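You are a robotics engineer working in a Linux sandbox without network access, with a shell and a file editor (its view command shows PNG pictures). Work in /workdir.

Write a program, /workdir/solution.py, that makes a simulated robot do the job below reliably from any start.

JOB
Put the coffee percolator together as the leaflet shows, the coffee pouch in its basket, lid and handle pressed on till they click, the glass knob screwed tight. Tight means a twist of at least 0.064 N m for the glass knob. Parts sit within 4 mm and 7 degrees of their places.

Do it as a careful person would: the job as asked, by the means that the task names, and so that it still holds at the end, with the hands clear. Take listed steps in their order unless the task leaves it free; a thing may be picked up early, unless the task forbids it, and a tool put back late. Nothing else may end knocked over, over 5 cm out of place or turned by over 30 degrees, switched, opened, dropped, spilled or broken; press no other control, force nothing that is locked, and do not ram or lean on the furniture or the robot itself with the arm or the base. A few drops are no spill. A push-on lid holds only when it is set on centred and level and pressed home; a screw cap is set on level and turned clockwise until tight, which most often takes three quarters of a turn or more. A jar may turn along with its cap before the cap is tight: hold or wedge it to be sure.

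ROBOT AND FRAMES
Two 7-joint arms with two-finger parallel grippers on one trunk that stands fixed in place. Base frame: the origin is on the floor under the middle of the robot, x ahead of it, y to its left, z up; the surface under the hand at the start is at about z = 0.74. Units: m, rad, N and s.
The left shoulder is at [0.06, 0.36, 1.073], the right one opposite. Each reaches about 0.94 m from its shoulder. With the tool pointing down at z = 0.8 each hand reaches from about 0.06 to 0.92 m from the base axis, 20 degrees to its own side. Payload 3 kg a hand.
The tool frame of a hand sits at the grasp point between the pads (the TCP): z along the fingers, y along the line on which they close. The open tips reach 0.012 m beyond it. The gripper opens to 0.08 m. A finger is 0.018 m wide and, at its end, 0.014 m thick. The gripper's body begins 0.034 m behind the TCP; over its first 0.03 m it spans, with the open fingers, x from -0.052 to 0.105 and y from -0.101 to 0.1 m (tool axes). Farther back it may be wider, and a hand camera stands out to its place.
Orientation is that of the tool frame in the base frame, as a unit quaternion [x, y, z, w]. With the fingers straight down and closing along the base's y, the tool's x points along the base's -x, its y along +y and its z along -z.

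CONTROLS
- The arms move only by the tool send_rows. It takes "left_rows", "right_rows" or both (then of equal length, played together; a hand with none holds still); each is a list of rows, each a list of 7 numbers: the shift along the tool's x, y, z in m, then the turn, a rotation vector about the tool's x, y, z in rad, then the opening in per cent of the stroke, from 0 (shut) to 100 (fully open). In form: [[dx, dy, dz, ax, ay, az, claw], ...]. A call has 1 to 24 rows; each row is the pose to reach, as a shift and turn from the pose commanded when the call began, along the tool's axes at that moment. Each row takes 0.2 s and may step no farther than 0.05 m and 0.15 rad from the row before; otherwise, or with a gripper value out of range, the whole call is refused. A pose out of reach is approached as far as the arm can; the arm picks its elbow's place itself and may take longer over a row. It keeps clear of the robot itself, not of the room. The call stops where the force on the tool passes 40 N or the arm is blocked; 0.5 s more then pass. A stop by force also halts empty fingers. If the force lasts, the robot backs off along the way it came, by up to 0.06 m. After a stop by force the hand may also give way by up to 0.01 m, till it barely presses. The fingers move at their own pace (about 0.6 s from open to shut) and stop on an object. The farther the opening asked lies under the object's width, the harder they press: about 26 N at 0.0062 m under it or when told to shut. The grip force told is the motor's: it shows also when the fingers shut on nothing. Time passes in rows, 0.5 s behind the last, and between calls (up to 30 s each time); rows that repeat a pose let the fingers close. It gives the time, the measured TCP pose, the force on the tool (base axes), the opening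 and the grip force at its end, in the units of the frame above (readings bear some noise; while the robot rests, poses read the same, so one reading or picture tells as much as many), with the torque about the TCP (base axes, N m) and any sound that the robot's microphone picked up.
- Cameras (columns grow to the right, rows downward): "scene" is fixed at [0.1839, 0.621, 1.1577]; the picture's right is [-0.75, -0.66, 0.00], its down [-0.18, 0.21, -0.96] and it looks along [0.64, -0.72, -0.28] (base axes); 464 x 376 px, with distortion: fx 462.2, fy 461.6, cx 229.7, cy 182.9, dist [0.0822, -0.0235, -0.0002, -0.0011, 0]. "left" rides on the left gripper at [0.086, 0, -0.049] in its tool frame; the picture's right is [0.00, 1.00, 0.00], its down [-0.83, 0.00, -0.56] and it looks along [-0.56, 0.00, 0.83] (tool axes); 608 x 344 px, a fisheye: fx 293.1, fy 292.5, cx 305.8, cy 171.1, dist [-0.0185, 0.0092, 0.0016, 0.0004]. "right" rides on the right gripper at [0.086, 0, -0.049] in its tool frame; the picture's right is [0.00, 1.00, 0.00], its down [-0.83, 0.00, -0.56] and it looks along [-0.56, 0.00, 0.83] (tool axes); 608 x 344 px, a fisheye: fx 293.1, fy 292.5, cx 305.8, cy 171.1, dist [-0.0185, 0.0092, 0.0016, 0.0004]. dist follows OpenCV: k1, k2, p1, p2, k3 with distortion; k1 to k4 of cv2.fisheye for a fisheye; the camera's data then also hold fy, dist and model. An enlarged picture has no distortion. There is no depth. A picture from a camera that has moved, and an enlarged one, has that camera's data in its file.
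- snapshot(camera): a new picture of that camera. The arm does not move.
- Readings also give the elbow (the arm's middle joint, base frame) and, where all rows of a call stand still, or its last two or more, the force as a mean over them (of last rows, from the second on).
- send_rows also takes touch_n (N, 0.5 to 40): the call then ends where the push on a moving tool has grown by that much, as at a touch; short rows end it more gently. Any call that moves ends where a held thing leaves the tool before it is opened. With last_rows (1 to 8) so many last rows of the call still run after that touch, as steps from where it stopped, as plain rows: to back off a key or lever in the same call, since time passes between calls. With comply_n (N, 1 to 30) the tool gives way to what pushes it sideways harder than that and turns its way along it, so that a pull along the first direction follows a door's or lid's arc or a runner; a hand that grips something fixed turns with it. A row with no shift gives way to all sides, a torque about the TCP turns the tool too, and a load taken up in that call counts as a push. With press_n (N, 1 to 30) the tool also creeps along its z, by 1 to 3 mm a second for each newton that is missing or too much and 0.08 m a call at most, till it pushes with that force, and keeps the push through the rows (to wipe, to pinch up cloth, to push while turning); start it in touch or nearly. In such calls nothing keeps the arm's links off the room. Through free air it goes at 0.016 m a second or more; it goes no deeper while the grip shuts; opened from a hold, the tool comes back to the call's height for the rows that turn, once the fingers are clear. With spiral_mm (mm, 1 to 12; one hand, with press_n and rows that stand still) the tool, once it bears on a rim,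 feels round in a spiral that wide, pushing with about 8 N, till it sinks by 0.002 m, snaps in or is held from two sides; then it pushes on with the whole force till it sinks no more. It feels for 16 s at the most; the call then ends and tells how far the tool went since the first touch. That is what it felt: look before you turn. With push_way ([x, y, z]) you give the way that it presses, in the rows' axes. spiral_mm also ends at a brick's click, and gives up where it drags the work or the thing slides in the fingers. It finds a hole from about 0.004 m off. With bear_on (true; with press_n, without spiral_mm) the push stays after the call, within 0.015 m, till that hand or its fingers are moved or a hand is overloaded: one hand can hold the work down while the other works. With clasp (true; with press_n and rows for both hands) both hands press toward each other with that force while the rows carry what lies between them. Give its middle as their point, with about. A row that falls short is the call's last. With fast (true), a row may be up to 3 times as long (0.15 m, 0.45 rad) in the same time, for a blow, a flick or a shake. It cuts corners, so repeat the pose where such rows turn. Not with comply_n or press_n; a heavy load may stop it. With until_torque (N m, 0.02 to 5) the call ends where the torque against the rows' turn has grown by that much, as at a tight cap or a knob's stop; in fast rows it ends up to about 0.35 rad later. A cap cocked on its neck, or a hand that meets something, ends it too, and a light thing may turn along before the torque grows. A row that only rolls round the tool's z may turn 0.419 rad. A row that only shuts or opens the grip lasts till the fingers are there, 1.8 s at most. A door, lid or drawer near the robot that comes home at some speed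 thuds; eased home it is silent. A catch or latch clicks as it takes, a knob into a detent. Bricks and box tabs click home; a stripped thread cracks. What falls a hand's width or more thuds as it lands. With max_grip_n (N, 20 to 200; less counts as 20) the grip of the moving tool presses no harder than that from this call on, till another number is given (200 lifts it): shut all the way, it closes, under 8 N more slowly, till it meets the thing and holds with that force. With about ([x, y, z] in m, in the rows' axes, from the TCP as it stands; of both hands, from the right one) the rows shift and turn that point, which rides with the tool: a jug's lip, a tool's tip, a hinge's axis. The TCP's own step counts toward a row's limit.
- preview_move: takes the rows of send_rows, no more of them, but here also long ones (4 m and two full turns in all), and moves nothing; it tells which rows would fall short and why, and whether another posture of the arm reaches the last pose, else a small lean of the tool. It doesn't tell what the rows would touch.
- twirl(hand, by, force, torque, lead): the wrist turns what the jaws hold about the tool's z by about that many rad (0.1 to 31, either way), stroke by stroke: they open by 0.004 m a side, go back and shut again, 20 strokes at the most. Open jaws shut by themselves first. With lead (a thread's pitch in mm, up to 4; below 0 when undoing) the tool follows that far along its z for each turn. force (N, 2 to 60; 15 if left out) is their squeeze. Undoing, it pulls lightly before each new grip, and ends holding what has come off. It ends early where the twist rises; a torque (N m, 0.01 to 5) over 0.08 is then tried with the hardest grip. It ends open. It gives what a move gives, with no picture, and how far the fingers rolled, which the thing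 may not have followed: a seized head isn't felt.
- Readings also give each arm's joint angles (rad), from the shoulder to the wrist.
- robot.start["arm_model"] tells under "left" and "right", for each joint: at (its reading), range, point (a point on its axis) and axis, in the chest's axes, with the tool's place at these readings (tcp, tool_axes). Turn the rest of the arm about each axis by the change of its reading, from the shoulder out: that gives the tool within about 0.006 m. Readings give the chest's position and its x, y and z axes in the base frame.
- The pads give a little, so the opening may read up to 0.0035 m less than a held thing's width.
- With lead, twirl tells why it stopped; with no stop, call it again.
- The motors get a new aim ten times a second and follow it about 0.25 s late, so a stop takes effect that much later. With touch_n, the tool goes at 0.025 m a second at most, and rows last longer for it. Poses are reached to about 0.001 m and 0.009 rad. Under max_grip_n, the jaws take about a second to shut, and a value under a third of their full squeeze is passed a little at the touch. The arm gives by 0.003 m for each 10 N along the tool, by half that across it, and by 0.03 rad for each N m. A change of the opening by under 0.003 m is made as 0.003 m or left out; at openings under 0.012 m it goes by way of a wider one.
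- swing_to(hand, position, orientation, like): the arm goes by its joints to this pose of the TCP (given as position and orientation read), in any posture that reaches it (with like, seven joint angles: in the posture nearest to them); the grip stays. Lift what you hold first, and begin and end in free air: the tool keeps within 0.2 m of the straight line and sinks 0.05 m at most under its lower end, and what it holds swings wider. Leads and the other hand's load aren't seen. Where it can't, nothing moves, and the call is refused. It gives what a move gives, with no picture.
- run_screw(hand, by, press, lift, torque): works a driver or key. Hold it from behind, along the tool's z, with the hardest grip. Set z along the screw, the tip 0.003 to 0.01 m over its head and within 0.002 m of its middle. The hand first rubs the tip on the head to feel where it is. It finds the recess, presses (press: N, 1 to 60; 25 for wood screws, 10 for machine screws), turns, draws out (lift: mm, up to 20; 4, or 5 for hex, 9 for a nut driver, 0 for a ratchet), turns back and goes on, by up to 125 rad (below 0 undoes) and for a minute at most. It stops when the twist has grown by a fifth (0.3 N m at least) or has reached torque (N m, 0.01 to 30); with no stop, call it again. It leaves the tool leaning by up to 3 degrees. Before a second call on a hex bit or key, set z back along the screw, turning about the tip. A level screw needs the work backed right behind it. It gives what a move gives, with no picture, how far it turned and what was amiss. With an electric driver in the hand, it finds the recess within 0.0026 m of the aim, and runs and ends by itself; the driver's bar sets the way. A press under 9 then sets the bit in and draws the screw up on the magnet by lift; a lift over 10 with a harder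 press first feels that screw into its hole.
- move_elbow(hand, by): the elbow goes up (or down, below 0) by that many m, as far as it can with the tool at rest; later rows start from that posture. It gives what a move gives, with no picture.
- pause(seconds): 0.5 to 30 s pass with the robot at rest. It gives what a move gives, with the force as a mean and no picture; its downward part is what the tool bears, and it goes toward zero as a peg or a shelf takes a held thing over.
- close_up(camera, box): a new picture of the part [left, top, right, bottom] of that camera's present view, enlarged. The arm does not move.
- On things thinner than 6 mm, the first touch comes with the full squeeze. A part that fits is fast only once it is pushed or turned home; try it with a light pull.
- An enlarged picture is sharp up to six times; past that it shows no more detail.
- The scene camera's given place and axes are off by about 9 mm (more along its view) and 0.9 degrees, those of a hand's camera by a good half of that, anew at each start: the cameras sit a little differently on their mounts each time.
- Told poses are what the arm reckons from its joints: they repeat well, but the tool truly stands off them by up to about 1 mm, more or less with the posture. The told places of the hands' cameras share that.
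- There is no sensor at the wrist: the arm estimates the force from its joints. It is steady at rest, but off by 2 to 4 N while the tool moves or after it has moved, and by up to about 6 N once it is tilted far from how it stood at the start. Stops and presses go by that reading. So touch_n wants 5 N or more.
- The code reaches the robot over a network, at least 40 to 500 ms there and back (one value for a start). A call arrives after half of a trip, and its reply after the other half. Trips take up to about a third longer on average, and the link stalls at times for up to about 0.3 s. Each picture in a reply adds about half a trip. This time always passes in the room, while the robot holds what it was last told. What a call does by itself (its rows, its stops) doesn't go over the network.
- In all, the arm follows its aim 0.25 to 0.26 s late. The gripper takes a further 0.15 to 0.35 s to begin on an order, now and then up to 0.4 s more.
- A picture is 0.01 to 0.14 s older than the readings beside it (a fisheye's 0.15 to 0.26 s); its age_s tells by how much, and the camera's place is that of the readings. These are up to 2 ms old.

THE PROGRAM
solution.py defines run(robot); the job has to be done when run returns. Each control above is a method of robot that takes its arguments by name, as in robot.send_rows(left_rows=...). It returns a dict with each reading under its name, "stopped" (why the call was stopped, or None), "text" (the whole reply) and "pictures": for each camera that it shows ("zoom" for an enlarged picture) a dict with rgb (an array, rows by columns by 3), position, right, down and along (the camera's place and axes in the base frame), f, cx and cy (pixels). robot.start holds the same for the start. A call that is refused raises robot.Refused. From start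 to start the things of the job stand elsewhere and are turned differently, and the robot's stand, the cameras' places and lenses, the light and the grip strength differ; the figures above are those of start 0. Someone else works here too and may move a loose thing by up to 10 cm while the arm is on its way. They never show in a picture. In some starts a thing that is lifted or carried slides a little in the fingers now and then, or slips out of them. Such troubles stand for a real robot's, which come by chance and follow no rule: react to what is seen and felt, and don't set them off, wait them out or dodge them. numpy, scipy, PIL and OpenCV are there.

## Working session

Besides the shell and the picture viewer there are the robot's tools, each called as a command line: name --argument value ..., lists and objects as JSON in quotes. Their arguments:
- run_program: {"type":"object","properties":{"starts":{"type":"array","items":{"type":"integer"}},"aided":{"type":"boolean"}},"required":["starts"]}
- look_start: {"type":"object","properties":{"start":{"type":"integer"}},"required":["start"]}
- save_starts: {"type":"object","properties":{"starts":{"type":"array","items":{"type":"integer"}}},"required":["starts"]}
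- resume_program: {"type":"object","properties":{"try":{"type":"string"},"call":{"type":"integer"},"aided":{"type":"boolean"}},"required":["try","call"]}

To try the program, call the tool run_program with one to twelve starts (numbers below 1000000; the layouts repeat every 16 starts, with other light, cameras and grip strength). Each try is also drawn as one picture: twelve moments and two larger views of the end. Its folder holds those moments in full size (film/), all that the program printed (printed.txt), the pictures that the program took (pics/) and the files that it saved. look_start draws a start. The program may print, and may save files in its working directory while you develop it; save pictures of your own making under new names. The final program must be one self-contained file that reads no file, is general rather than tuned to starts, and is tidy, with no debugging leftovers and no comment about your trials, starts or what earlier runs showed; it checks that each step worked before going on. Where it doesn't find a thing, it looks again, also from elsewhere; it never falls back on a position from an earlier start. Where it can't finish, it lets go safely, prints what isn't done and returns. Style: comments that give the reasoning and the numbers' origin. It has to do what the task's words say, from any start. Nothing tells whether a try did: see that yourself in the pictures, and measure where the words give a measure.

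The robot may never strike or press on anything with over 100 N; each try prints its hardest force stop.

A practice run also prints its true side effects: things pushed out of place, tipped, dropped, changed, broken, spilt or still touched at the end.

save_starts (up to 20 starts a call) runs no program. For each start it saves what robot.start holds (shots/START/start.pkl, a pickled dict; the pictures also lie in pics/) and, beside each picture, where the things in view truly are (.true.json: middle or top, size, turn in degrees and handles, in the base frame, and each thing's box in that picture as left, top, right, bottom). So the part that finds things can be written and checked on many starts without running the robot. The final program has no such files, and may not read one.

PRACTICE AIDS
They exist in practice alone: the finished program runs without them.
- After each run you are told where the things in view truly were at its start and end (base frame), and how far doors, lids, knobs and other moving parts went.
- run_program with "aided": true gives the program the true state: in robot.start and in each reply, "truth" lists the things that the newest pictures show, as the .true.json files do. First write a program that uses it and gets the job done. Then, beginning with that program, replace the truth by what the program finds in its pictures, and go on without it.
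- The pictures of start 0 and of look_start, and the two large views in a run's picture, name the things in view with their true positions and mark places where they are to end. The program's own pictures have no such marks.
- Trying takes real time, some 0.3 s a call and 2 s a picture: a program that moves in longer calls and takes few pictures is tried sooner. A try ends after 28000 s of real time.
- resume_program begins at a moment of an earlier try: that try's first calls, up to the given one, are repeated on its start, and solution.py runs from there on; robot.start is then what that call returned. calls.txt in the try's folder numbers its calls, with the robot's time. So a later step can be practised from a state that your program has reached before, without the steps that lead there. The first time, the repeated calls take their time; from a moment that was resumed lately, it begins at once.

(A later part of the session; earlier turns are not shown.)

run_program --starts '[32,33,34,35,36,37,39,40,43,45,47,41]' --aided true

```text
start 32: the program ran to its end; ended at 1364 s after 679 calls; force stops 0; side effects: none; picture: runs/030_start32/film.png
truly, at the start (base frame, m): percolator pot middle [0.68, -0.021, 0.809], turned 46.0 degrees; pump stem middle [0.736, 0.21, 0.811], turned 137.0 degrees; basket spring middle [0.709, 0.136, 0.749], turned 103.0 degrees; coffee basket middle [0.864, 0.112, 0.76], turned -179.0 degrees; coffee pouch middle [0.848, 0.255, 0.753], turned 118.0 degrees; spreader plate middle [0.619, -0.358, 0.748], turned 165.0 degrees; percolator lid middle [0.758, -0.317, 0.756], turned -27.0 degrees; glass knob middle [0.704, -0.452, 0.756], turned 92.0 degrees; wooden handle middle [0.854, -0.064, 0.753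], turned 90.0 degrees; burner grate middle [0.735, 0.728, 0.965], turned 0.0 degrees; burner cap middle [0.734, 0.728, 0.954], turned 0.0 degrees
truly, at the end (base frame, m): percolator pot middle [0.685, -0.014, 0.809], turned -102.0 degrees; pump stem middle [0.684, -0.017, 0.815], turned 75.0 degrees; basket spring middle [0.685, -0.018, 0.815], turned 37.0 degrees; coffee basket middle [0.684, -0.017, 0.844], turned 19.0 degrees; coffee pouch middle [0.684, -0.016, 0.84], turned 38.0 degrees; spreader plate middle [0.684, -0.017, 0.872], turned -67.0 degrees; percolator lid middle [0.684, -0.016, 0.887], turned 100.0 degrees; glass knob middle [0.684, -0.016, 0.913], turned -4.0 degrees; wooden handle middle [0.911, -0.04, 0.753], turned -169.0 degrees; burner grate middle [0.735, 0.728, 0.965], turned 0.0 degrees; burner cap middle [0.734, 0.728, 0.954], turned 0.0 degrees
truly, parts that move: red gift box left inner wall turns from 90 (shut) to 0 (open) degrees: -0 at the start, -0 to -0 on the way, -0 at the end; red gift box left wall top turns from 90 (shut) to 0 (open) degrees: -0 at the start, -0 to -0 on the way, -0 at the end; red gift box left outer wall turns from 90 (shut) to 0 (open) degrees: -0 at the start, -0 to -0 on the way, -0 at the end; red gift box left back ear turns from 90 (shut) to 0 (open) degrees: 0 at the start, 0 to 0 on the way, 0 at the end; red gift box left front ear turns from 90 (shut) to 0 (open) degrees: -0 at the start, -0 to -0 on the way, -0 at the end; red gift box left lid wing turns from 90 (shut) to 0 (open) degrees: 0 at the start, 0 to 0 on the way, 0 at the end
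Trouble: the spring is not where it was seen.
Trouble: the fingers shut on 0 mm, which isn't the handle.
Trouble: no hand gets at the handle.
Trouble: no hand gets at the handle.
Trouble: no hand gets at the handle.
Trouble: the left arm fell short.
Trouble: the left arm fell short.
Trouble: the left arm fell short.
Trouble: the left arm fell short.
Trouble: the left arm fell short.
Trouble: the left arm fell short.
Trouble: the left arm fell short.
Trouble: the left arm fell short.
Not fitted: handle.

start 33: the program ran to its end; ended at 826 s after 433 calls; force stops 0; side effects: none; picture: runs/030_start33/film.png
truly, at the start (base frame, m): percolator pot middle [0.771, -0.012, 0.809], turned -47.0 degrees; pump stem middle [0.598, 0.026, 0.811], turned -23.0 degrees; basket spring middle [0.733, 0.147, 0.749], turned -54.0 degrees; coffee basket middle [0.619, 0.191, 0.76], turned 45.0 degrees; coffee pouch middle [0.847, 0.199, 0.753], turned 144.0 degrees; spreader plate middle [0.721, -0.269, 0.748], turned 118.0 degrees; percolator lid middle [0.902, -0.393, 0.756], turned 2.0 degrees; glass knob middle [0.736, -0.395, 0.756], turned 19.0 degrees; wooden handle middle [0.618, -0.224, 0.753], turned 80.0 degrees
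truly, at the end (base frame, m): percolator pot middle [0.709, -0.014, 0.809], turned -122.0 degrees; pump stem middle [0.707, -0.014, 0.815], turned 23.0 degrees; basket spring middle [0.707, -0.014, 0.815], turned 8.0 degrees; coffee basket middle [0.707, -0.015, 0.844], turned 124.0 degrees; coffee pouch middle [0.707, -0.015, 0.84], turned 142.0 degrees; spreader plate middle [0.708, -0.014, 0.872], turned -74.0 degrees; percolator lid middle [0.707, -0.015, 0.887], turned 176.0 degrees; glass knob middle [0.707, -0.015, 0.913], turned -11.0 degrees; wooden handle middle [0.662, -0.088, 0.817], turned -105.0 degrees; burner grate middle [0.735, 0.728, 0.965], turned 0.0 degrees; burner cap middle [0.734, 0.728, 0.954], turned 0.0 degrees
truly, parts that move: red gift box left inner wall turns from 90 (shut) to 0 (open) degrees: -0 at the start, -0 to -0 on the way, -0 at the end; red gift box left lid wing turns from 90 (shut) to 0 (open) degrees: 0 at the start, 0 to 0 on the way, 0 at the end; red gift box left wall top turns from 90 (shut) to 0 (open) degrees: -0 at the start, -0 to -0 on the way, -0 at the end; red gift box left back ear turns from 90 (shut) to 0 (open) degrees: 0 at the start, 0 to 0 on the way, 0 at the end; red gift box left outer wall turns from 90 (shut) to 0 (open) degrees: -0 at the start, -0 to -0 on the way, -0 at the end
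Trouble: the stem is not in the fingers.
The percolator is put together.

start 34: the program ran to its end; ended at 848 s after 413 calls; force stops 0; side effects: none; picture: runs/030_start34/film.png
truly, at the start (base frame, m): percolator pot middle [0.695, -0.063, 0.809], turned -7.0 degrees; pump stem middle [0.767, 0.091, 0.811], turned -100.0 degrees; basket spring middle [0.845, -0.007, 0.749], turned -70.0 degrees; coffee basket middle [0.691, 0.241, 0.76], turned -136.0 degrees; coffee pouch middle [0.606, 0.067, 0.753], turned -77.0 degrees; spreader plate middle [0.807, -0.446, 0.748], turned 122.0 degrees; percolator lid middle [0.812, -0.249, 0.756], turned 86.0 degrees; glass knob middle [0.712, -0.261, 0.756], turned 53.0 degrees; wooden handle middle [0.616, -0.388, 0.753], turned -23.0 degrees
truly, at the end (base frame, m): percolator pot middle [0.662, -0.089, 0.809], turned -104.0 degrees; pump stem middle [0.662, -0.091, 0.815], turned -123.0 degrees; basket spring middle [0.663, -0.091, 0.815], turned -83.0 degrees; coffee basket middle [0.663, -0.091, 0.844], turned -152.0 degrees; coffee pouch middle [0.662, -0.092, 0.84], turned -16.0 degrees; spreader plate middle [0.663, -0.091, 0.872], turned -33.0 degrees; percolator lid middle [0.661, -0.091, 0.887], turned -69.0 degrees; glass knob middle [0.661, -0.091, 0.913], turned -7.0 degrees; wooden handle middle [0.64, -0.174, 0.817], turned -103.0 degrees; burner grate middle [0.735, 0.728, 0.965], turned 0.0 degrees; burner cap middle [0.734, 0.728, 0.954], turned 0.0 degrees
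truly, parts that move: red gift box left inner wall turns from 90 (shut) to 0 (open) degrees: -0 at the start, -0 to -0 on the way, -0 at the end; red gift box left wall top turns from 90 (shut) to 0 (open) degrees: -0 at the start, -0 to -0 on the way, -0 at the end; red gift box left back ear turns from 90 (shut) to 0 (open) degrees: 0 at the start, 0 to 0 on the way, 0 at the end; red gift box left lid wing turns from 90 (shut) to 0 (open) degrees: 0 at the start, 0 to 0 on the way, 0 at the end; red gift box left outer wall turns from 90 (shut) to 0 (open) degrees: -0 at the start, -0 to -0 on the way, -0 at the end; red gift box left front ear turns from 90 (shut) to 0 (open) degrees: -0 at the start, -0 to -0 on the way, -0 at the end
The percolator is put together.

start 35: the program ran to its end; ended at 882 s after 453 calls; force stops 0; side effects: none; picture: runs/030_start35/film.png
truly, at the start (base frame, m): percolator pot middle [0.779, 0.019, 0.809], turned 57.0 degrees; pump stem middle [0.604, -0.047, 0.811], turned 18.0 degrees; basket spring middle [0.625, 0.034, 0.749], turned -47.0 degrees; coffee basket middle [0.629, 0.247, 0.76], turned -44.0 degrees; coffee pouch middle [0.795, 0.218, 0.753], turned 143.0 degrees; spreader plate middle [0.705, -0.161, 0.748], turned -9.0 degrees; percolator lid middle [0.762, -0.299, 0.756], turned -98.0 degrees; glass knob middle [0.896, -0.346, 0.756], turned 52.0 degrees; wooden handle middle [0.707, -0.429, 0.753], turned -19.0 degrees
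truly, at the end (base frame, m): percolator pot middle [0.728, 0.01, 0.809], turned -103.0 degrees; pump stem middle [0.728, 0.008, 0.815], turned 96.0 degrees; basket spring middle [0.728, 0.009, 0.815], turned 6.0 degrees; coffee basket middle [0.729, 0.008, 0.844], turned -50.0 degrees; coffee pouch middle [0.728, 0.009, 0.84], turned 77.0 degrees; spreader plate middle [0.729, 0.008, 0.872], turned 28.0 degrees; percolator lid middle [0.728, 0.008, 0.887], turned 26.0 degrees; glass knob middle [0.728, 0.008, 0.913], turned -60.0 degrees; wooden handle middle [0.709, -0.076, 0.817], turned -107.0 degrees; burner grate middle [0.735, 0.728, 0.965], turned 0.0 degrees; burner cap middle [0.734, 0.728, 0.954], turned 0.0 degrees
truly, parts that move: red gift box left inner wall turns from 90 (shut) to 0 (open) degrees: -0 at the start, -0 to -0 on the way, -0 at the end; red gift box left wall top turns from 90 (shut) to 0 (open) degrees: -0 at the start, -0 to -0 on the way, -0 at the end; red gift box left outer wall turns from 90 (shut) to 0 (open) degrees: -0 at the start, -0 to -0 on the way, -0 at the end; red gift box left back ear turns from 90 (shut) to 0 (open) degrees: 0 at the start, 0 to 0 on the way, 0 at the end; red gift box left front ear turns from 90 (shut) to 0 (open) degrees: -0 at the start, -0 to -0 on the way, -0 at the end
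Trouble: the spring is not where it was seen.
The percolator is put together.

start 36: the program ran to its end; ended at 848 s after 406 calls; force stops 0; side effects: none; picture: runs/030_start36/film.png
truly, at the start (base frame, m): percolator pot middle [0.781, -0.215, 0.809], turned -10.0 degrees; pump stem middle [0.863, 0.062, 0.811], turned -56.0 degrees; basket spring middle [0.59, -0.131, 0.749], turned -64.0 degrees; coffee basket middle [0.747, 0.126, 0.76], turned 137.0 degrees; coffee pouch middle [0.663, -0.021, 0.753], turned -105.0 degrees; spreader plate middle [0.595, -0.246, 0.748], turned 136.0 degrees; percolator lid middle [0.742, -0.4, 0.756], turned -24.0 degrees; glass knob middle [0.746, -0.534, 0.756], turned -154.0 degrees; wooden handle middle [0.616, -0.552, 0.753], turned -5.0 degrees
truly, at the end (base frame, m): percolator pot middle [0.621, 0.096, 0.809], turned -91.0 degrees; pump stem middle [0.621, 0.092, 0.815], turned -171.0 degrees; basket spring middle [0.621, 0.093, 0.815], turned 160.0 degrees; coffee basket middle [0.621, 0.092, 0.844], turned -144.0 degrees; coffee pouch middle [0.62, 0.093, 0.84], turned 20.0 degrees; spreader plate middle [0.621, 0.093, 0.872], turned -21.0 degrees; percolator lid middle [0.621, 0.093, 0.887], turned -165.0 degrees; glass knob middle [0.621, 0.093, 0.913], turned -163.0 degrees; wooden handle middle [0.62, 0.007, 0.817], turned -106.0 degrees; burner grate middle [0.735, 0.628, 0.965], turned 0.0 degrees; burner cap middle [0.734, 0.628, 0.954], turned 0.0 degrees
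truly, parts that move: red gift box left inner wall turns from 90 (shut) to 0 (open) degrees: -0 at the start, -0 to -0 on the way, -0 at the end; red gift box left wall top turns from 90 (shut) to 0 (open) degrees: -0 at the start, -0 to -0 on the way, -0 at the end; red gift box left outer wall turns from 90 (shut) to 0 (open) degrees: -0 at the start, -0 to -0 on the way, -0 at the end; red gift box left back ear turns from 90 (shut) to 0 (open) degrees: 0 at the start, 0 to 0 on the way, 0 at the end; red gift box left front ear turns from 90 (shut) to 0 (open) degrees: -0 at the start, -0 to -0 on the way, -0 at the end
The percolator is put together.

start 37: the program ran to its end; ended at 885 s after 432 calls; force stops 0; side effects: none; picture: runs/030_start37/film.png
truly, at the start (base frame, m): percolator pot middle [0.789, -0.115, 0.809], turned -93.0 degrees; pump stem middle [0.63, -0.112, 0.811], turned -76.0 degrees; basket spring middle [0.8, 0.018, 0.749], turned 2.0 degrees; coffee basket middle [0.681, 0.313, 0.76], turned -149.0 degrees; coffee pouch middle [0.751, 0.169, 0.753], turned -146.0 degrees; spreader plate middle [0.671, -0.335, 0.748], turned 2.0 degrees; percolator lid middle [0.797, -0.354, 0.756], turned -89.0 degrees; glass knob middle [0.69, -0.471, 0.756], turned 88.0 degrees; wooden handle middle [0.634, -0.219, 0.753], turned -49.0 degrees
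truly, at the end (base frame, m): percolator pot middle [0.637, 0.063, 0.809], turned -103.0 degrees; pump stem middle [0.637, 0.06, 0.815], turned -136.0 degrees; basket spring middle [0.637, 0.061, 0.815], turned -43.0 degrees; coffee basket middle [0.637, 0.06, 0.844], turned -80.0 degrees; coffee pouch middle [0.639, 0.061, 0.84], turned 26.0 degrees; spreader plate middle [0.637, 0.061, 0.872], turned -81.0 degrees; percolator lid middle [0.636, 0.061, 0.887], turned -166.0 degrees; glass knob middle [0.636, 0.061, 0.913], turned 137.0 degrees; wooden handle middle [0.616, -0.023, 0.817], turned -106.0 degrees; burner grate middle [0.735, 0.728, 0.965], turned 0.0 degrees; burner cap middle [0.734, 0.728, 0.954], turned 0.0 degrees
truly, parts that move: red gift box left inner wall turns from 90 (shut) to 0 (open) degrees: -0 at the start, -0 to -0 on the way, -0 at the end; red gift box left wall top turns from 90 (shut) to 0 (open) degrees: -0 at the start, -0 to -0 on the way, -0 at the end; red gift box left outer wall turns from 90 (shut) to 0 (open) degrees: -0 at the start, -0 to -0 on the way, -0 at the end; red gift box left back ear turns from 90 (shut) to 0 (open) degrees: 0 at the start, 0 to 0 on the way, 0 at the end; red gift box left front ear turns from 90 (shut) to 0 (open) degrees: -0 at the start, -0 to -0 on the way, -0 at the end; red gift box left lid wing turns from 90 (shut) to 0 (open) degrees: 0 at the start, 0 to 0 on the way, 0 at the end
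The percolator is put together.

start 39: the program ran to its end; ended at 1220 s after 530 calls; force stops 0; side effects: none; picture: runs/030_start39/film.png
truly, at the start (base frame, m): percolator pot middle [0.782, -0.105, 0.809], turned -79.0 degrees; pump stem middle [0.856, 0.126, 0.811], turned -125.0 degrees; basket spring middle [0.722, 0.105, 0.749], turned 158.0 degrees; coffee basket middle [0.704, 0.195, 0.76], turned -118.0 degrees; coffee pouch middle [0.602, 0.075, 0.753], turned 88.0 degrees; spreader plate middle [0.781, -0.289, 0.748], turned -136.0 degrees; percolator lid middle [0.735, -0.471, 0.756], turned -158.0 degrees; glass knob middle [0.627, -0.324, 0.756], turned 131.0 degrees; wooden handle middle [0.624, -0.14, 0.753], turned -53.0 degrees
truly, at the end (base frame, m): percolator pot middle [0.661, 0.048, 0.809], turned -112.0 degrees; pump stem middle [0.661, 0.046, 0.815], turned -76.0 degrees; basket spring middle [0.66, 0.047, 0.815], turned 32.0 degrees; coffee basket middle [0.661, 0.046, 0.844], turned -55.0 degrees; coffee pouch middle [0.661, 0.046, 0.84], turned -136.0 degrees; spreader plate middle [0.661, 0.046, 0.872], turned 114.0 degrees; percolator lid middle [0.66, 0.046, 0.887], turned 109.0 degrees; glass knob middle [0.66, 0.046, 0.913], turned 141.0 degrees; wooden handle middle [0.627, -0.034, 0.817], turned -103.0 degrees; burner grate middle [0.735, 0.728, 0.965], turned 0.0 degrees; burner cap middle [0.734, 0.728, 0.954], turned 0.0 degrees
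truly, parts that move: red gift box left inner wall turns from 90 (shut) to 0 (open) degrees: -0 at the start, -0 to -0 on the way, -0 at the end; red gift box left wall top turns from 90 (shut) to 0 (open) degrees: -0 at the start, -0 to -0 on the way, -0 at the end; red gift box left outer wall turns from 90 (shut) to 0 (open) degrees: -0 at the start, -0 to -0 on the way, -0 at the end; red gift box left back ear turns from 90 (shut) to 0 (open) degrees: 0 at the start, 0 to 0 on the way, 0 at the end; red gift box left front ear turns from 90 (shut) to 0 (open) degrees: -0 at the start, -0 to -0 on the way, -0 at the end; red gift box left lid wing turns from 90 (shut) to 0 (open) degrees: 0 at the start, 0 to 0 on the way, 0 at the end
The percolator is put together.

start 40: the program ran to its end; ended at 851 s after 452 calls; force stops 0; side effects: none; picture: runs/030_start40/film.png
truly, at the start (base frame, m): percolator pot middle [0.694, -0.003, 0.809], turned -66.0 degrees; pump stem middle [0.793, 0.163, 0.811], turned 123.0 degrees; basket spring middle [0.827, -0.158, 0.749], turned -172.0 degrees; coffee basket middle [0.679, 0.17, 0.76], turned -93.0 degrees; coffee pouch middle [0.841, 0.29, 0.753], turned -142.0 degrees; spreader plate middle [0.629, -0.295, 0.748], turned 71.0 degrees; percolator lid middle [0.796, -0.316, 0.756], turned -66.0 degrees; glass knob middle [0.574, -0.155, 0.756], turned -77.0 degrees; wooden handle middle [0.737, -0.502, 0.753], turned -33.0 degrees; burner grate middle [0.735, 0.728, 0.965], turned 0.0 degrees; burner cap middle [0.734, 0.728, 0.954], turned 0.0 degrees
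truly, at the end (base frame, m): percolator pot middle [0.702, -0.021, 0.809], turned -105.0 degrees; pump stem middle [0.702, -0.023, 0.815], turned 158.0 degrees; coffee basket middle [0.703, -0.022, 0.844], turned 15.0 degrees; coffee pouch middle [0.704, -0.022, 0.84], turned -116.0 degrees; spreader plate middle [0.702, -0.022, 0.872], turned -50.0 degrees; percolator lid middle [0.701, -0.023, 0.887], turned 174.0 degrees; glass knob middle [0.701, -0.023, 0.913], turned -26.0 degrees; wooden handle middle [0.679, -0.106, 0.817], turned -103.0 degrees; burner grate middle [0.735, 0.728, 0.965], turned 0.0 degrees; burner cap middle [0.734, 0.728, 0.954], turned 0.0 degrees
truly, parts that move: red gift box left inner wall turns from 90 (shut) to 0 (open) degrees: -0 at the start, -0 to -0 on the way, -0 at the end; red gift box left wall top turns from 90 (shut) to 0 (open) degrees: -0 at the start, -0 to -0 on the way, -0 at the end; red gift box left outer wall turns from 90 (shut) to 0 (open) degrees: -0 at the start, -0 to -0 on the way, -0 at the end; red gift box left back ear turns from 90 (shut) to 0 (open) degrees: 0 at the start, 0 to 0 on the way, 0 at the end; red gift box left front ear turns from 90 (shut) to 0 (open) degrees: -0 at the start, -0 to -0 on the way, -0 at the end; red gift box left lid wing turns from 90 (shut) to 0 (open) degrees: 0 at the start, 0 to 0 on the way, 0 at the end
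Trouble: the fingers shut on 0 mm, which isn't the spring.
The percolator is put together.

start 43: the program ran to its end; ended at 913 s after 493 calls; force stops 0; side effects: none; picture: runs/030_start43/film.png
truly, at the start (base frame, m): percolator pot middle [0.777, -0.155, 0.809], turned -9.0 degrees; pump stem middle [0.851, 0.008, 0.811], turned -28.0 degrees; basket spring middle [0.74, -0.023, 0.749], turned -3.0 degrees; coffee basket middle [0.695, 0.085, 0.76], turned -8.0 degrees; coffee pouch middle [0.706, 0.256, 0.753], turned 151.0 degrees; spreader plate middle [0.571, -0.196, 0.748], turned -48.0 degrees; percolator lid middle [0.733, -0.318, 0.756], turned -154.0 degrees; glass knob middle [0.861, -0.426, 0.756], turned 158.0 degrees; wooden handle middle [0.695, -0.451, 0.753], turned -102.0 degrees
truly, at the end (base frame, m): percolator pot middle [0.617, -0.074, 0.809], turned -91.0 degrees; pump stem middle [0.617, -0.077, 0.815], turned -50.0 degrees; basket spring middle [0.618, -0.078, 0.815], turned 174.0 degrees; coffee basket middle [0.617, -0.078, 0.844], turned 68.0 degrees; coffee pouch middle [0.616, -0.077, 0.84], turned -159.0 degrees; spreader plate middle [0.617, -0.078, 0.872], turned 48.0 degrees; percolator lid middle [0.617, -0.076, 0.887], turned 61.0 degrees; glass knob middle [0.617, -0.076, 0.913], turned -110.0 degrees; wooden handle middle [0.616, -0.162, 0.817], turned -106.0 degrees; burner grate middle [0.735, 0.728, 0.965], turned 0.0 degrees; burner cap middle [0.734, 0.728, 0.954], turned 0.0 degrees
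truly, parts that move: red gift box left inner wall turns from 90 (shut) to 0 (open) degrees: -0 at the start, -0 to -0 on the way, -0 at the end; red gift box left wall top turns from 90 (shut) to 0 (open) degrees: -0 at the start, -0 to -0 on the way, -0 at the end; red gift box left lid wing turns from 90 (shut) to 0 (open) degrees: 0 at the start, 0 to 0 on the way, 0 at the end; red gift box left back ear turns from 90 (shut) to 0 (open) degrees: 0 at the start, 0 to 0 on the way, 0 at the end; red gift box left outer wall turns from 90 (shut) to 0 (open) degrees: -0 at the start, -0 to -0 on the way, -0 at the end; red gift box left front ear turns from 90 (shut) to 0 (open) degrees: -0 at the start, -0 to -0 on the way, -0 at the end
Trouble: the stem is not in the fingers.
Trouble: the basket is not where it was seen.
Trouble: the left arm stopped: stopped in row 13 (left hand): the held thing left the tool; the commanded pose is now the measured one.
The percolator is put together.

start 45: the program ran to its end; ended at 943 s after 452 calls; force stops 0; side effects: none; picture: runs/030_start45/film.png
truly, at the start (base frame, m): percolator pot middle [0.741, -0.049, 0.809], turned 119.0 degrees; pump stem middle [0.751, 0.122, 0.811], turned 140.0 degrees; basket spring middle [0.629, 0.168, 0.749], turned -16.0 degrees; coffee basket middle [0.687, 0.298, 0.76], turned -138.0 degrees; coffee pouch middle [0.872, 0.16, 0.753], turned -165.0 degrees; spreader plate middle [0.642, -0.35, 0.748], turned 174.0 degrees; percolator lid middle [0.797, -0.258, 0.756], turned 176.0 degrees; glass knob middle [0.582, -0.098, 0.756], turned -134.0 degrees; wooden handle middle [0.752, -0.383, 0.753], turned -6.0 degrees
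truly, at the end (base frame, m): percolator pot middle [0.709, -0.023, 0.809], turned -93.0 degrees; pump stem middle [0.708, -0.025, 0.815], turned 18.0 degrees; basket spring middle [0.708, -0.025, 0.815], turned -33.0 degrees; coffee basket middle [0.708, -0.025, 0.844], turned 87.0 degrees; coffee pouch middle [0.708, -0.026, 0.84], turned 52.0 degrees; spreader plate middle [0.708, -0.026, 0.872], turned -119.0 degrees; percolator lid middle [0.709, -0.025, 0.887], turned -110.0 degrees; glass knob middle [0.709, -0.025, 0.913], turned 11.0 degrees; wooden handle middle [0.705, -0.111, 0.817], turned -107.0 degrees; burner grate middle [0.735, 0.728, 0.965], turned 0.0 degrees; burner cap middle [0.734, 0.728, 0.954], turned 0.0 degrees
truly, parts that move: red gift box left inner wall turns from 90 (shut) to 0 (open) degrees: -0 at the start, -0 to -0 on the way, -0 at the end; red gift box left wall top turns from 90 (shut) to 0 (open) degrees: -0 at the start, -0 to -0 on the way, -0 at the end; red gift box left back ear turns from 90 (shut) to 0 (open) degrees: 0 at the start, 0 to 0 on the way, 0 at the end; red gift box left outer wall turns from 90 (shut) to 0 (open) degrees: -0 at the start, -0 to -0 on the way, -0 at the end
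Trouble: the handle is not where it was seen.
The percolator is put together.

start 47: the program ran to its end; ended at 934 s after 496 calls; force stops 0; side effects: none; picture: runs/030_start47/film.png
truly, at the start (base frame, m): percolator pot middle [0.658, -0.363, 0.809], turned 75.0 degrees; pump stem middle [0.792, 0.07, 0.811], turned -55.0 degrees; basket spring middle [0.719, -0.024, 0.749], turned 48.0 degrees; coffee basket middle [0.597, 0.127, 0.76], turned -150.0 degrees; coffee pouch middle [0.648, 0.255, 0.753], turned 82.0 degrees; spreader plate middle [0.823, -0.296, 0.748], turned -110.0 degrees; percolator lid middle [0.83, -0.447, 0.756], turned -37.0 degrees; glass knob middle [0.737, -0.117, 0.756], turned -11.0 degrees; wooden handle middle [0.855, -0.029, 0.753], turned -143.0 degrees
truly, at the end (base frame, m): percolator pot middle [0.646, 0.001, 0.809], turned -106.0 degrees; pump stem middle [0.644, -0.001, 0.815], turned -162.0 degrees; basket spring middle [0.644, 0.0, 0.815], turned -165.0 degrees; coffee basket middle [0.644, -0.001, 0.844], turned -180.0 degrees; coffee pouch middle [0.643, -0.001, 0.84], turned -22.0 degrees; spreader plate middle [0.644, -0.001, 0.872], turned 45.0 degrees; percolator lid middle [0.645, -0.001, 0.887], turned 98.0 degrees; glass knob middle [0.645, -0.001, 0.913], turned -51.0 degrees; wooden handle middle [0.621, -0.084, 0.817], turned -128.0 degrees; burner grate middle [0.735, 0.678, 0.965], turned 0.0 degrees; burner cap middle [0.734, 0.678, 0.954], turned 0.0 degrees
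truly, parts that move: red gift box left inner wall turns from 90 (shut) to 0 (open) degrees: -0 at the start, -0 to -0 on the way, -0 at the end; red gift box left wall top turns from 90 (shut) to 0 (open) degrees: -0 at the start, -0 to -0 on the way, -0 at the end; red gift box left back ear turns from 90 (shut) to 0 (open) degrees: 0 at the start, 0 to 0 on the way, 0 at the end
Trouble: the pot is not where it was seen.
The percolator is put together.

start 41: the program ran to its end; ended at 1068 s after 523 calls; force stops 0; side effects: none; picture: runs/030_start41/film.png
truly, at the start (base frame, m): percolator pot middle [0.788, 0.045, 0.809], turned -9.0 degrees; pump stem middle [0.828, -0.211, 0.811], turned -37.0 degrees; basket spring middle [0.792, 0.174, 0.749], turned -135.0 degrees; coffee basket middle [0.717, 0.289, 0.76], turned -127.0 degrees; coffee pouch middle [0.622, 0.029, 0.753], turned -172.0 degrees; spreader plate middle [0.617, -0.071, 0.748], turned -87.0 degrees; percolator lid middle [0.67, -0.409, 0.756], turned 93.0 degrees; glass knob middle [0.794, -0.382, 0.756], turned -103.0 degrees; wooden handle middle [0.697, -0.196, 0.753], turned 131.0 degrees
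truly, at the end (base frame, m): percolator pot middle [0.647, 0.001, 0.809], turned -102.0 degrees; pump stem middle [0.645, -0.002, 0.815], turned 152.0 degrees; basket spring middle [0.646, -0.002, 0.815], turned 160.0 degrees; coffee basket middle [0.646, -0.002, 0.844], turned -66.0 degrees; coffee pouch middle [0.646, -0.001, 0.84], turned -52.0 degrees; spreader plate middle [0.645, -0.002, 0.872], turned 116.0 degrees; percolator lid middle [0.646, -0.001, 0.887], turned -63.0 degrees; glass knob middle [0.646, -0.001, 0.913], turned -139.0 degrees; wooden handle middle [0.628, -0.085, 0.817], turned -37.0 degrees; burner grate middle [0.735, 0.728, 0.965], turned 0.0 degrees; burner cap middle [0.734, 0.728, 0.954], turned 0.0 degrees
truly, parts that move: red gift box left inner wall turns from 90 (shut) to 0 (open) degrees: -0 at the start, -0 to -0 on the way, -0 at the end; red gift box left wall top turns from 90 (shut) to 0 (open) degrees: -0 at the start, -0 to -0 on the way, -0 at the end; red gift box left outer wall turns from 90 (shut) to 0 (open) degrees: -0 at the start, -0 to -0 on the way, -0 at the end; red gift box left front ear turns from 90 (shut) to 0 (open) degrees: -0 at the start, -0 to -0 on the way, -0 at the end; red gift box left back ear turns from 90 (shut) to 0 (open) degrees: 0 at the start, 0 to 0 on the way, 0 at the end
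Trouble: the handle is not in the fingers.
Trouble: the handle is not in the fingers.
The percolator is put together.
```

```bash
cd /workdir && ls && wc -l src/*.py && ls runs | tail -20 && cat rep.sh
```

```text
__pycache__
build.sh
dev
last.sh
mont.py
ortho.py
pics
rect.py
rep.sh
runs
see.py
sheet.py
shots
solution.py
src
start0
  102 src/a_head.py
  281 src/b_vision.py
  154 src/c_parts.py
  263 src/d_hands.py
  318 src/e_table.py
  551 src/f_job.py
  141 src/z_dev.py
 1810 total
026_start4
026_start6
026_start7
026_start8
026_start9
027_start12
028_start12
029_start12
030_start32
030_start33
030_start34
030_start35
030_start36
030_start37
030_start39
030_start40
030_start41
030_start43
030_start45
030_start47
#!/bin/bash
# rep.sh RUN [regex]: the main lines of each start of a run
for d in /workdir/runs/$1_*; do echo "##### $d"; grep -E "${2:-Trouble|Traceback|Error|Mishap|seated .* False|doesn|END|thud|TRUE|lowered|set down}" $d/dev.txt | cut -c1-${3:-200}; done
```

```bash
cd /workdir && cat src/a_head.py src/b_vision.py
```

```text
"""Put the coffee percolator together.

The leaflet's order is: stem into the well of the pot, then spring, basket, pouch and spreader
plate down the stem, lid pressed on, knob screwed into the lid, handle pressed onto its pin.

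Every part is round, so each is described by its cross-section and found by laying the edges of
that shape over the pictures of the hand cameras. Each part is measured three times: on the
table to grip it, in the fingers to aim it, and in its place to check it.

Units are m, rad and N in the base frame, except where a table says mm.
"""
from copy import copy
from dataclasses import dataclass, replace
from functools import cached_property, lru_cache
from itertools import product

import cv2
import numpy as np
from scipy.optimize import least_squares
from scipy.spatial.transform import Rotation

MM = 0.001
TABLE = 0.74  # height of the table top, from the task
UP = np.array([0.0, 0.0, 1.0])
SKIN = 5 * MM  # spacing of the points that stand for a surface when room is checked


def unit(v):
    return v / (np.linalg.norm(v, axis=-1, keepdims=True) + 1e-12)


def turn(vector):
    """The matrix of a rotation vector."""
    return Rotation.from_rotvec(vector).as_matrix()


def heading(angle):
    """The level unit vector at this angle from the base's x."""
    return np.array([np.cos(angle), np.sin(angle), 0.0])


def sloping(angle, slope):
    return np.cos(slope) * heading(angle) + np.sin(slope) * UP


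def bearing(v):
    return float(np.arctan2(v[1], v[0]))


def wrap(angle):
    return (angle + np.pi) % (2 * np.pi) - np.pi


def gap(a, b):
    """The level distance between points."""
    return np.linalg.norm(np.asarray(a)[..., :2] - np.asarray(b)[..., :2], axis=-1)


def at_height(point, z):
    return np.array([point[0], point[1], z])


def square_to(axis):
    """Two unit vectors that make a right-handed frame with the axis."""
    first = unit(np.cross(np.eye(3)[np.argmin(np.abs(axis))], axis))
    return first, np.cross(axis, first)


def ring(radius, height, count):
    return np.array([radius * heading(2 * np.pi * k / count) + height * UP for k in range(count)])


def grid(spans, step):
    """Shifts in steps over a box with these half sizes."""
    lines = [np.arange(-round(span / step), round(span / step) + 1) * step for span in spans]
    return np.stack(np.meshgrid(*lines, indexing="ij"), axis=-1).reshape(-1, len(spans))


# The part of the table's plane that the hands can reach, in steps of 3 mm.
TABLE_SPOTS = np.array([0.74, -0.12, TABLE]) + grid((0.24, 0.58, 0), 3 * MM)


@dataclass(frozen=True)
class Place:
    """Where a round part is: the middle of its foot, the way its axis points, and how well
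    that matched the picture (0 to 1)."""
    foot: np.ndarray
    axis: np.ndarray
    match: float = 0.0

    def frame(self):
        return np.column_stack([*square_to(self.axis), self.axis])

    def along(self, distance):
        return self.foot + distance * self.axis

    def moved(self, shift):
        return replace(self, foot=self.foot + shift)

    def lies(self):
        return self.axis[2] < 0.7


# ---------------------------------------------------------------------------------- shapes


class Lathe:
    """A solid of revolution, given by its cross-section: (radius, height) in mm, out along the
    bottom, up the outside, in over the top and down the bore. Flutes, coils or folds take the
    true edges up to rough mm from it."""

    CELL = 0.25 * MM

    def __init__(self, *section, rough=0.3):
        self.section, self.rough = np.array(section, float) * MM, rough * MM
        self.radius, self.height = self.section.max(axis=0)
        solid = np.zeros((int(self.height / self.CELL) + 5, int(self.radius / self.CELL) + 5), np.uint8)
        cv2.fillPoly(solid, [np.round(self.section / self.CELL + [0, 2]).astype(np.int32)], 1)
        # Shaved by a cell, so that a point on the surface doesn't hide itself.
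        self.solid = cv2.erode(solid, np.ones((3, 3), np.uint8)) > 0
        self.sides = np.roll(self.section, -1, axis=0) - self.section
        self.normals = unit(self.sides[:, ::-1] * [1, -1])
        outline = np.vstack([np.linspace(corner, corner + side, int(np.linalg.norm(side) / SKIN) + 1, endpoint=False)
                             for corner, side in zip(self.section, self.sides)])
        self.skin = np.vstack([ring(r, z, int(2 * np.pi * r / SKIN) + 1) for r, z in outline])

    def hides(self, place, points, eye):
        """Which of the points this solid hides from the eye."""
        frame = place.frame()
        start = (points - place.foot) @ frame
        way = unit(eye - points) @ frame
        # Each ray is followed through the ball round the solid.
        ball = np.hypot(self.radius, self.height / 2)
        entry = np.maximum(0.7 * MM, ((self.height / 2 * UP - start) * way).sum(axis=1) - ball)
        steps = entry[:, None] + np.arange(0, 2 * ball, 0.8 * MM)
        x, y, z = (start[:, k, None] + way[:, k, None] * steps for k in range(3))
        rows = np.clip(z / self.CELL + 2.5, 0, self.solid.shape[0] - 1).astype(int)
        columns = np.minimum(np.hypot(x, y) / self.CELL + 0.5, self.solid.shape[1] - 1).astype(int)
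        return self.solid[rows, columns].any(axis=1)

    def surface(self, place):
        return place.foot + self.skin @ place.frame().T

    def screen(self, place):
        return lambda points, eye: self.hides(place, points, eye)

    def edges(self, place, eye, spacing):
        """Points on the edges that show from the eye, and the edges' directions there."""
        frame = place.frame()
        ex, ey, ez = (eye - place.foot) @ frame
        out, toward = np.hypot(ex, ey) + 1e-9, np.arctan2(ey, ex)
        points, ways = [], []
        for k, (r, z) in enumerate(self.section):
            before, after = self.normals[k - 1], self.normals[k]
            if r > 0 and before[0] * after[1] > before[1] * after[0]:
                # A corner that stands out of the section is a circle. A sharp one always shows
                # as an edge, a blunt one only where the surface turns away from the eye.
                count = max(12, int(2 * np.pi * r / spacing))
                angle = toward + (np.arange(count) + 0.5) * 2 * np.pi / count
                sight = np.column_stack([out * np.cos(angle - toward) - r, np.full(count, ez - z)])
                first, second = sight @ before > 0, sight @ after > 0
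                angle = angle[(first | second) if before @ after < 0.6 else (first != second)]
                points.append(np.column_stack([r * np.cos(angle), r * np.sin(angle), 0 * angle + z]))
                ways.append(np.column_stack([-np.sin(angle), np.cos(angle), 0 * angle]))
            if after[0] > 0.05:
                # An outward side is a cone, whose outline is two straight lines.
                cosine = (r - after[1] * (ez - z) / after[0]) / out
                count = int(np.linalg.norm(self.sides[k]) / spacing + 0.5)
                if abs(cosine) < 1 and count:
                    line = self.section[k] + (np.arange(count)[:, None] + 0.5) / count * self.sides[k]
                    for angle in toward + np.array([-1, 1]) * np.arccos(cosine):
                        plane = np.array([heading(angle), UP])
                        points.append(line @ plane)
                        ways.append(np.tile(unit(self.sides[k]) @ plane, (count, 1)))
        points, ways = place.foot + np.vstack(points) @ frame.T, np.vstack(ways) @ frame.T
        shown = ~self.hides(place, points, eye)
        return points[shown], ways[shown]


# -------------------------------------------------------------------------------- pictures


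def sample(image, pixels):
    """The image's values at these pixels; zero outside it."""
    shape = pixels.shape[:-1]
    flat = np.clip(pixels.reshape(-1, 2), -9, 9999).astype(np.float32)
    # OpenCV's remap takes fewer than 32768 points a row.
    padded = np.vstack([flat, np.zeros((-len(flat) % 256 + 256, 2), np.float32)]).reshape(-1, 256, 2)
    values = cv2.remap(image, padded, None, cv2.INTER_LINEAR)
    return values.reshape(-1, *image.shape[2:])[:len(flat)].reshape(shape + image.shape[2:])


def disc(radius):
    return cv2.getStructuringElement(cv2.MORPH_ELLIPSE, (2 * round(radius) + 1,) * 2)


class View:
    """An enlarged picture, which is a plain pinhole's, the place of its camera, and the screen
    that its own hand makes. A screen tells which of some points it hides from an eye."""

    # A step in the logarithm of the light of this much a pixel counts as half an edge. The
    # wood's grain and the soft shadows stay well under it.
    EDGE = 0.03

    def __init__(self, picture, mount, hand):
        self.picture, self.hand, self.focal = picture, hand, picture["f"]
        self.centre = np.array([picture["cx"], picture["cy"]])
        self.remount(mount)
        # With logarithms, an edge counts as much in the dark pot as in the sun.
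        self.light = np.log(cv2.GaussianBlur(picture["rgb"].astype(np.float32), (0, 0), 0.8) + 10)
        dx, dy = (cv2.Sobel(self.light, -1, k, 1 - k, scale=1 / 8) for k in (1, 0))
        self.slopes = np.dstack([(dx * dx).mean(2), (dx * dy).mean(2), (dy * dy).mean(2)])
        self.fields = {}

    def remount(self, mount):
        """Correct the camera's told place by a shift and a turn along its own axes."""
        told = np.array([self.picture[k] for k in ("right", "down", "along")])
        self.eye = self.picture["position"] + mount[:3] @ told
        self.axes = turn(mount[3:]).T @ told

    def pixels(self, points):
        local = (points - self.eye) @ self.axes.T
        return self.centre + self.focal * local[..., :2] / np.maximum(local[..., 2:], 1e-3)

    def pixel_size(self, point):
        return max((point - self.eye) @ self.axes[2], 0.03) / self.focal

    def shows(self, points):
        pixels = self.pixels(points)
        inside = ((pixels > 2) & (pixels < np.array(self.light.shape[1::-1]) - 3)).all(axis=-1)
        return inside & ~self.hand(points, self.eye)

    @cached_property
    def colours(self):
        """Each pixel's brightness, warmth (red over blue) and redness (red over green), as
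        logarithms less the table's. That takes out the light and the camera's colour cast.
        Brightness is taken against the pixels round about, which takes out the shadows too."""
        red, green, blue = cv2.split(self.light)
        light = (red + green + blue) / 3
        around = cv2.medianBlur((light * 40).astype(np.uint8), 91) / np.float32(40)
        table = self.pixels(TABLE_SPOTS[self.shows(TABLE_SPOTS)])
        return [plane - np.median(sample(plane, table)) for plane in (light - around, red - blue, red - green)]

    def silhouette(self, skin):
        """A mask of the pixels that a thing with this skin covers."""
        mask = np.zeros(self.light.shape[:2], np.float32)
        x, y = np.round(self.pixels(skin)).astype(int).T
        inside = (x >= 0) & (y >= 0) & (x < mask.shape[1]) & (y < mask.shape[0])
        mask[y[inside], x[inside]] = 1
        return cv2.erode(cv2.dilate(mask, disc(12)), disc(10))

    def across(self, points, ways):
        """In the picture, the unit normals of edges that run these ways."""
        run = unit(self.pixels(points + MM * ways) - self.pixels(points))
        return run[:, ::-1] * [1, -1]

    def field(self, blur):
        """Each pixel's edge as a vector at twice its angle and at most 1 long, smeared over
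        about blur pixels. Along a line it adds up; on dots and noise it cancels."""
        blur = max(1, round(blur))
        if blur not in self.fields:
            xx, xy, yy = cv2.split(self.slopes)
            field = np.dstack([xx - yy, 2 * xy]) / (xx + yy + self.EDGE ** 2)[..., None]
            field = cv2.GaussianBlur(field, (0, 0), blur) * np.hypot(1, blur / 1.5)
            self.fields[blur] = field / np.maximum(1, np.linalg.norm(field, axis=2, keepdims=True))
        return self.fields[blur]

    def support(self, points, ways, shifts, step):
        """For each shift of these edges, how well the picture bears them out (0 to 1)."""
        nx, ny = self.across(points, ways).T
        field = self.field(0.5 * step / self.pixel_size(points.mean(axis=0)))
        found = sample(field, self.pixels(points + shifts[:, None]))
        return (found[..., 0] * (nx * nx - ny * ny) + found[..., 1] * 2 * nx * ny).mean(axis=1)

    def nearest_edges(self, points, ways, reach):
        """For each point, the best edge of its direction within reach pixels: where it is, its
        normal, and its strength (0 for none)."""
        pixels, normals = self.pixels(points), self.across(points, ways)
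        offsets = np.arange(-np.ceil(reach) - 1, np.ceil(reach) + 1.5)
        xx, xy, yy = np.moveaxis(sample(self.slopes, pixels[:, None] + offsets[:, None] * normals[:, None]), 2, 0)
        nx, ny = normals[:, :1], normals[:, 1:]
        energy = np.maximum(xx * nx * nx + 2 * xy * nx * ny + yy * ny * ny, 0)
        strength = energy / (energy + self.EDGE ** 2) * (energy > 0.8 * (xx + yy))
        left, middle, right = (np.sqrt(energy[:, k:len(offsets) - 2 + k]) for k in range(3))
        peak = (middle >= left) & (middle > right)
        offsets = offsets[1:-1] + peak * 0.5 * (right - left) / np.where(peak, 2 * middle - left - right, 1)
        strength = strength[:, 1:-1] * peak
        pick = np.arange(len(points)), np.argmax(strength * np.exp(-(offsets / reach) ** 2), axis=1)
        return pixels + offsets[pick][:, None] * normals, normals, strength[pick]


def visible_edges(view, shape, place, spacing, screens):
    points, ways = shape.edges(place, view.eye, spacing)
    shown = view.shows(points)
    for screen in screens:
        shown &= ~screen(points, view.eye)
    return points[shown], ways[shown]


def fit(views, shape, place, slack, lean=0.0, screens=(), reach=2 * MM):
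    """Move the shape from a place that is right within about reach till its edges lie on those
    in the views. slack (x, y, z) and lean tell how far it can truly be off in each way; zero
    holds it. The result's match is the share of its edges that were found."""
    slack = np.array([*slack, lean, lean]) + 1e-9
    first, sideways = place, np.array(square_to(place.axis))
    middle = first.along(shape.height / 2)

    def moved(change):
        spin = turn(change[3:] @ sideways)
        return lambda points: middle + change[:3] + (points - middle) @ spin.T

    change, match = np.zeros(5), 0.0
    for share in (1, 0.7, 0.5, 0.3, 0.15, 0, 0):
        rows, misses, hits = [np.diag(1 / slack)], [-change / slack], []
        for view in views:
            size = view.pixel_size(middle)
            points, ways = visible_edges(view, shape, place, 5 * size, screens)
            if len(points) < 12:
                continue
            span = max(1.8, max(share * reach, 1.5 * shape.rough) / size)
            found, normals, strength = view.nearest_edges(points, ways, span)
            miss = ((found - view.pixels(points)) * normals).sum(axis=1)
            # Neighbouring points share their errors, so each counts as good to 2 pixels only.
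            weight = np.sqrt(strength / (1 + (miss / (0.4 * span)) ** 2)) / 2
            slopes = [((view.pixels(moved(nudge)(points)) - view.pixels(points)) * normals).sum(axis=1) / 1e-5
                      for nudge in 1e-5 * np.eye(5)]
            rows.append(np.column_stack(slopes) * weight[:, None])
            misses.append(miss * weight)
            hits.append(np.sqrt(strength) * (np.abs(miss) < max(1.0, shape.rough / size)))
        if not hits:
            return replace(first, match=0.0)
        change = change + slack * np.linalg.lstsq(np.vstack(rows) * slack, np.concatenate(misses), rcond=None)[0]
        place = Place(moved(change)(first.foot), turn(change[3:] @ sideways) @ first.axis)
        match = float(np.concatenate(hits).mean())
    return replace(place, match=match)


def locate(views, shape, place, spans, lean=0.0, screens=()):
    """Find the shape within spans (x, y, z) of the place: try a grid of shifts, a finer one
    round each of the best few, and fit from there. Several are followed up because the two
    edges of a thin wall are easily taken for each other."""
    spacing = (shape.radius + shape.height) / 20
    edges = [(view, *visible_edges(view, shape, place, spacing, screens)) for view in views]

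    def scores(shifts, step):
        return sum((view.support(points, ways, shifts, step) for view, points, ways in edges if len(points)),
                   np.zeros(len(shifts)))

    step = max(1.2 * MM, max(spans) / 10)
    coarse = grid(spans, step)
    fine = grid(np.minimum(spans, step), step / 3)
    remaining, results = scores(coarse, step), []
    while len(results) < 4 and remaining.max() > -1:
        shift = coarse[np.argmax(remaining)]
        remaining[np.linalg.norm(coarse - shift, axis=1) < 1.9 * step] = -1
        shift = shift + fine[np.argmax(scores(shift + fine, step / 3))]
        results.append(fit(views, shape, place.moved(shift), spans, lean, screens,
                           reach=step / 2 + lean * (shape.radius + shape.height / 2)))
    return max(results, key=lambda result: result.match)


def calibrate(views, shape, place, screens):
    """The camera's error on its mount, and the place of a shape that it saw from all sides: only
    with the right mount do the views agree on that place. Also gives how far they still differ."""
    mount, spans = np.zeros(6), (0.015, 0.015, 0.01)
    top = shape.height * UP
    for _ in range(3):
        seen = []
        for view in views:
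            view.remount(mount)
            found = locate([view], shape, place, spans, screens=screens)
            seen.append(view.axes @ (found.foot + top - view.eye))

        def misses(guess):
            for view in views:
                view.remount(guess[:6])
            apart = [view.eye + point @ view.axes - top - at_height(guess[6:], TABLE) for view, point in zip(views, seen)]
            # A view is good to about 0.3 mm; the task puts the mount's error at 5 mm and 0.009 rad.
            return np.concatenate([np.ravel(apart) / (0.3 * MM), guess[:3] / (5 * MM), guess[3:6] / 0.009])

        best = least_squares(misses, [*mount, *place.foot[:2]], x_scale=MM, loss="soft_l1")
        mount, place, spans = best.x[:6], Place(at_height(best.x[6:], TABLE), UP), (3 * MM,) * 3
    return mount, place, np.abs(best.fun[:-6]).max() * 0.3 * MM
```

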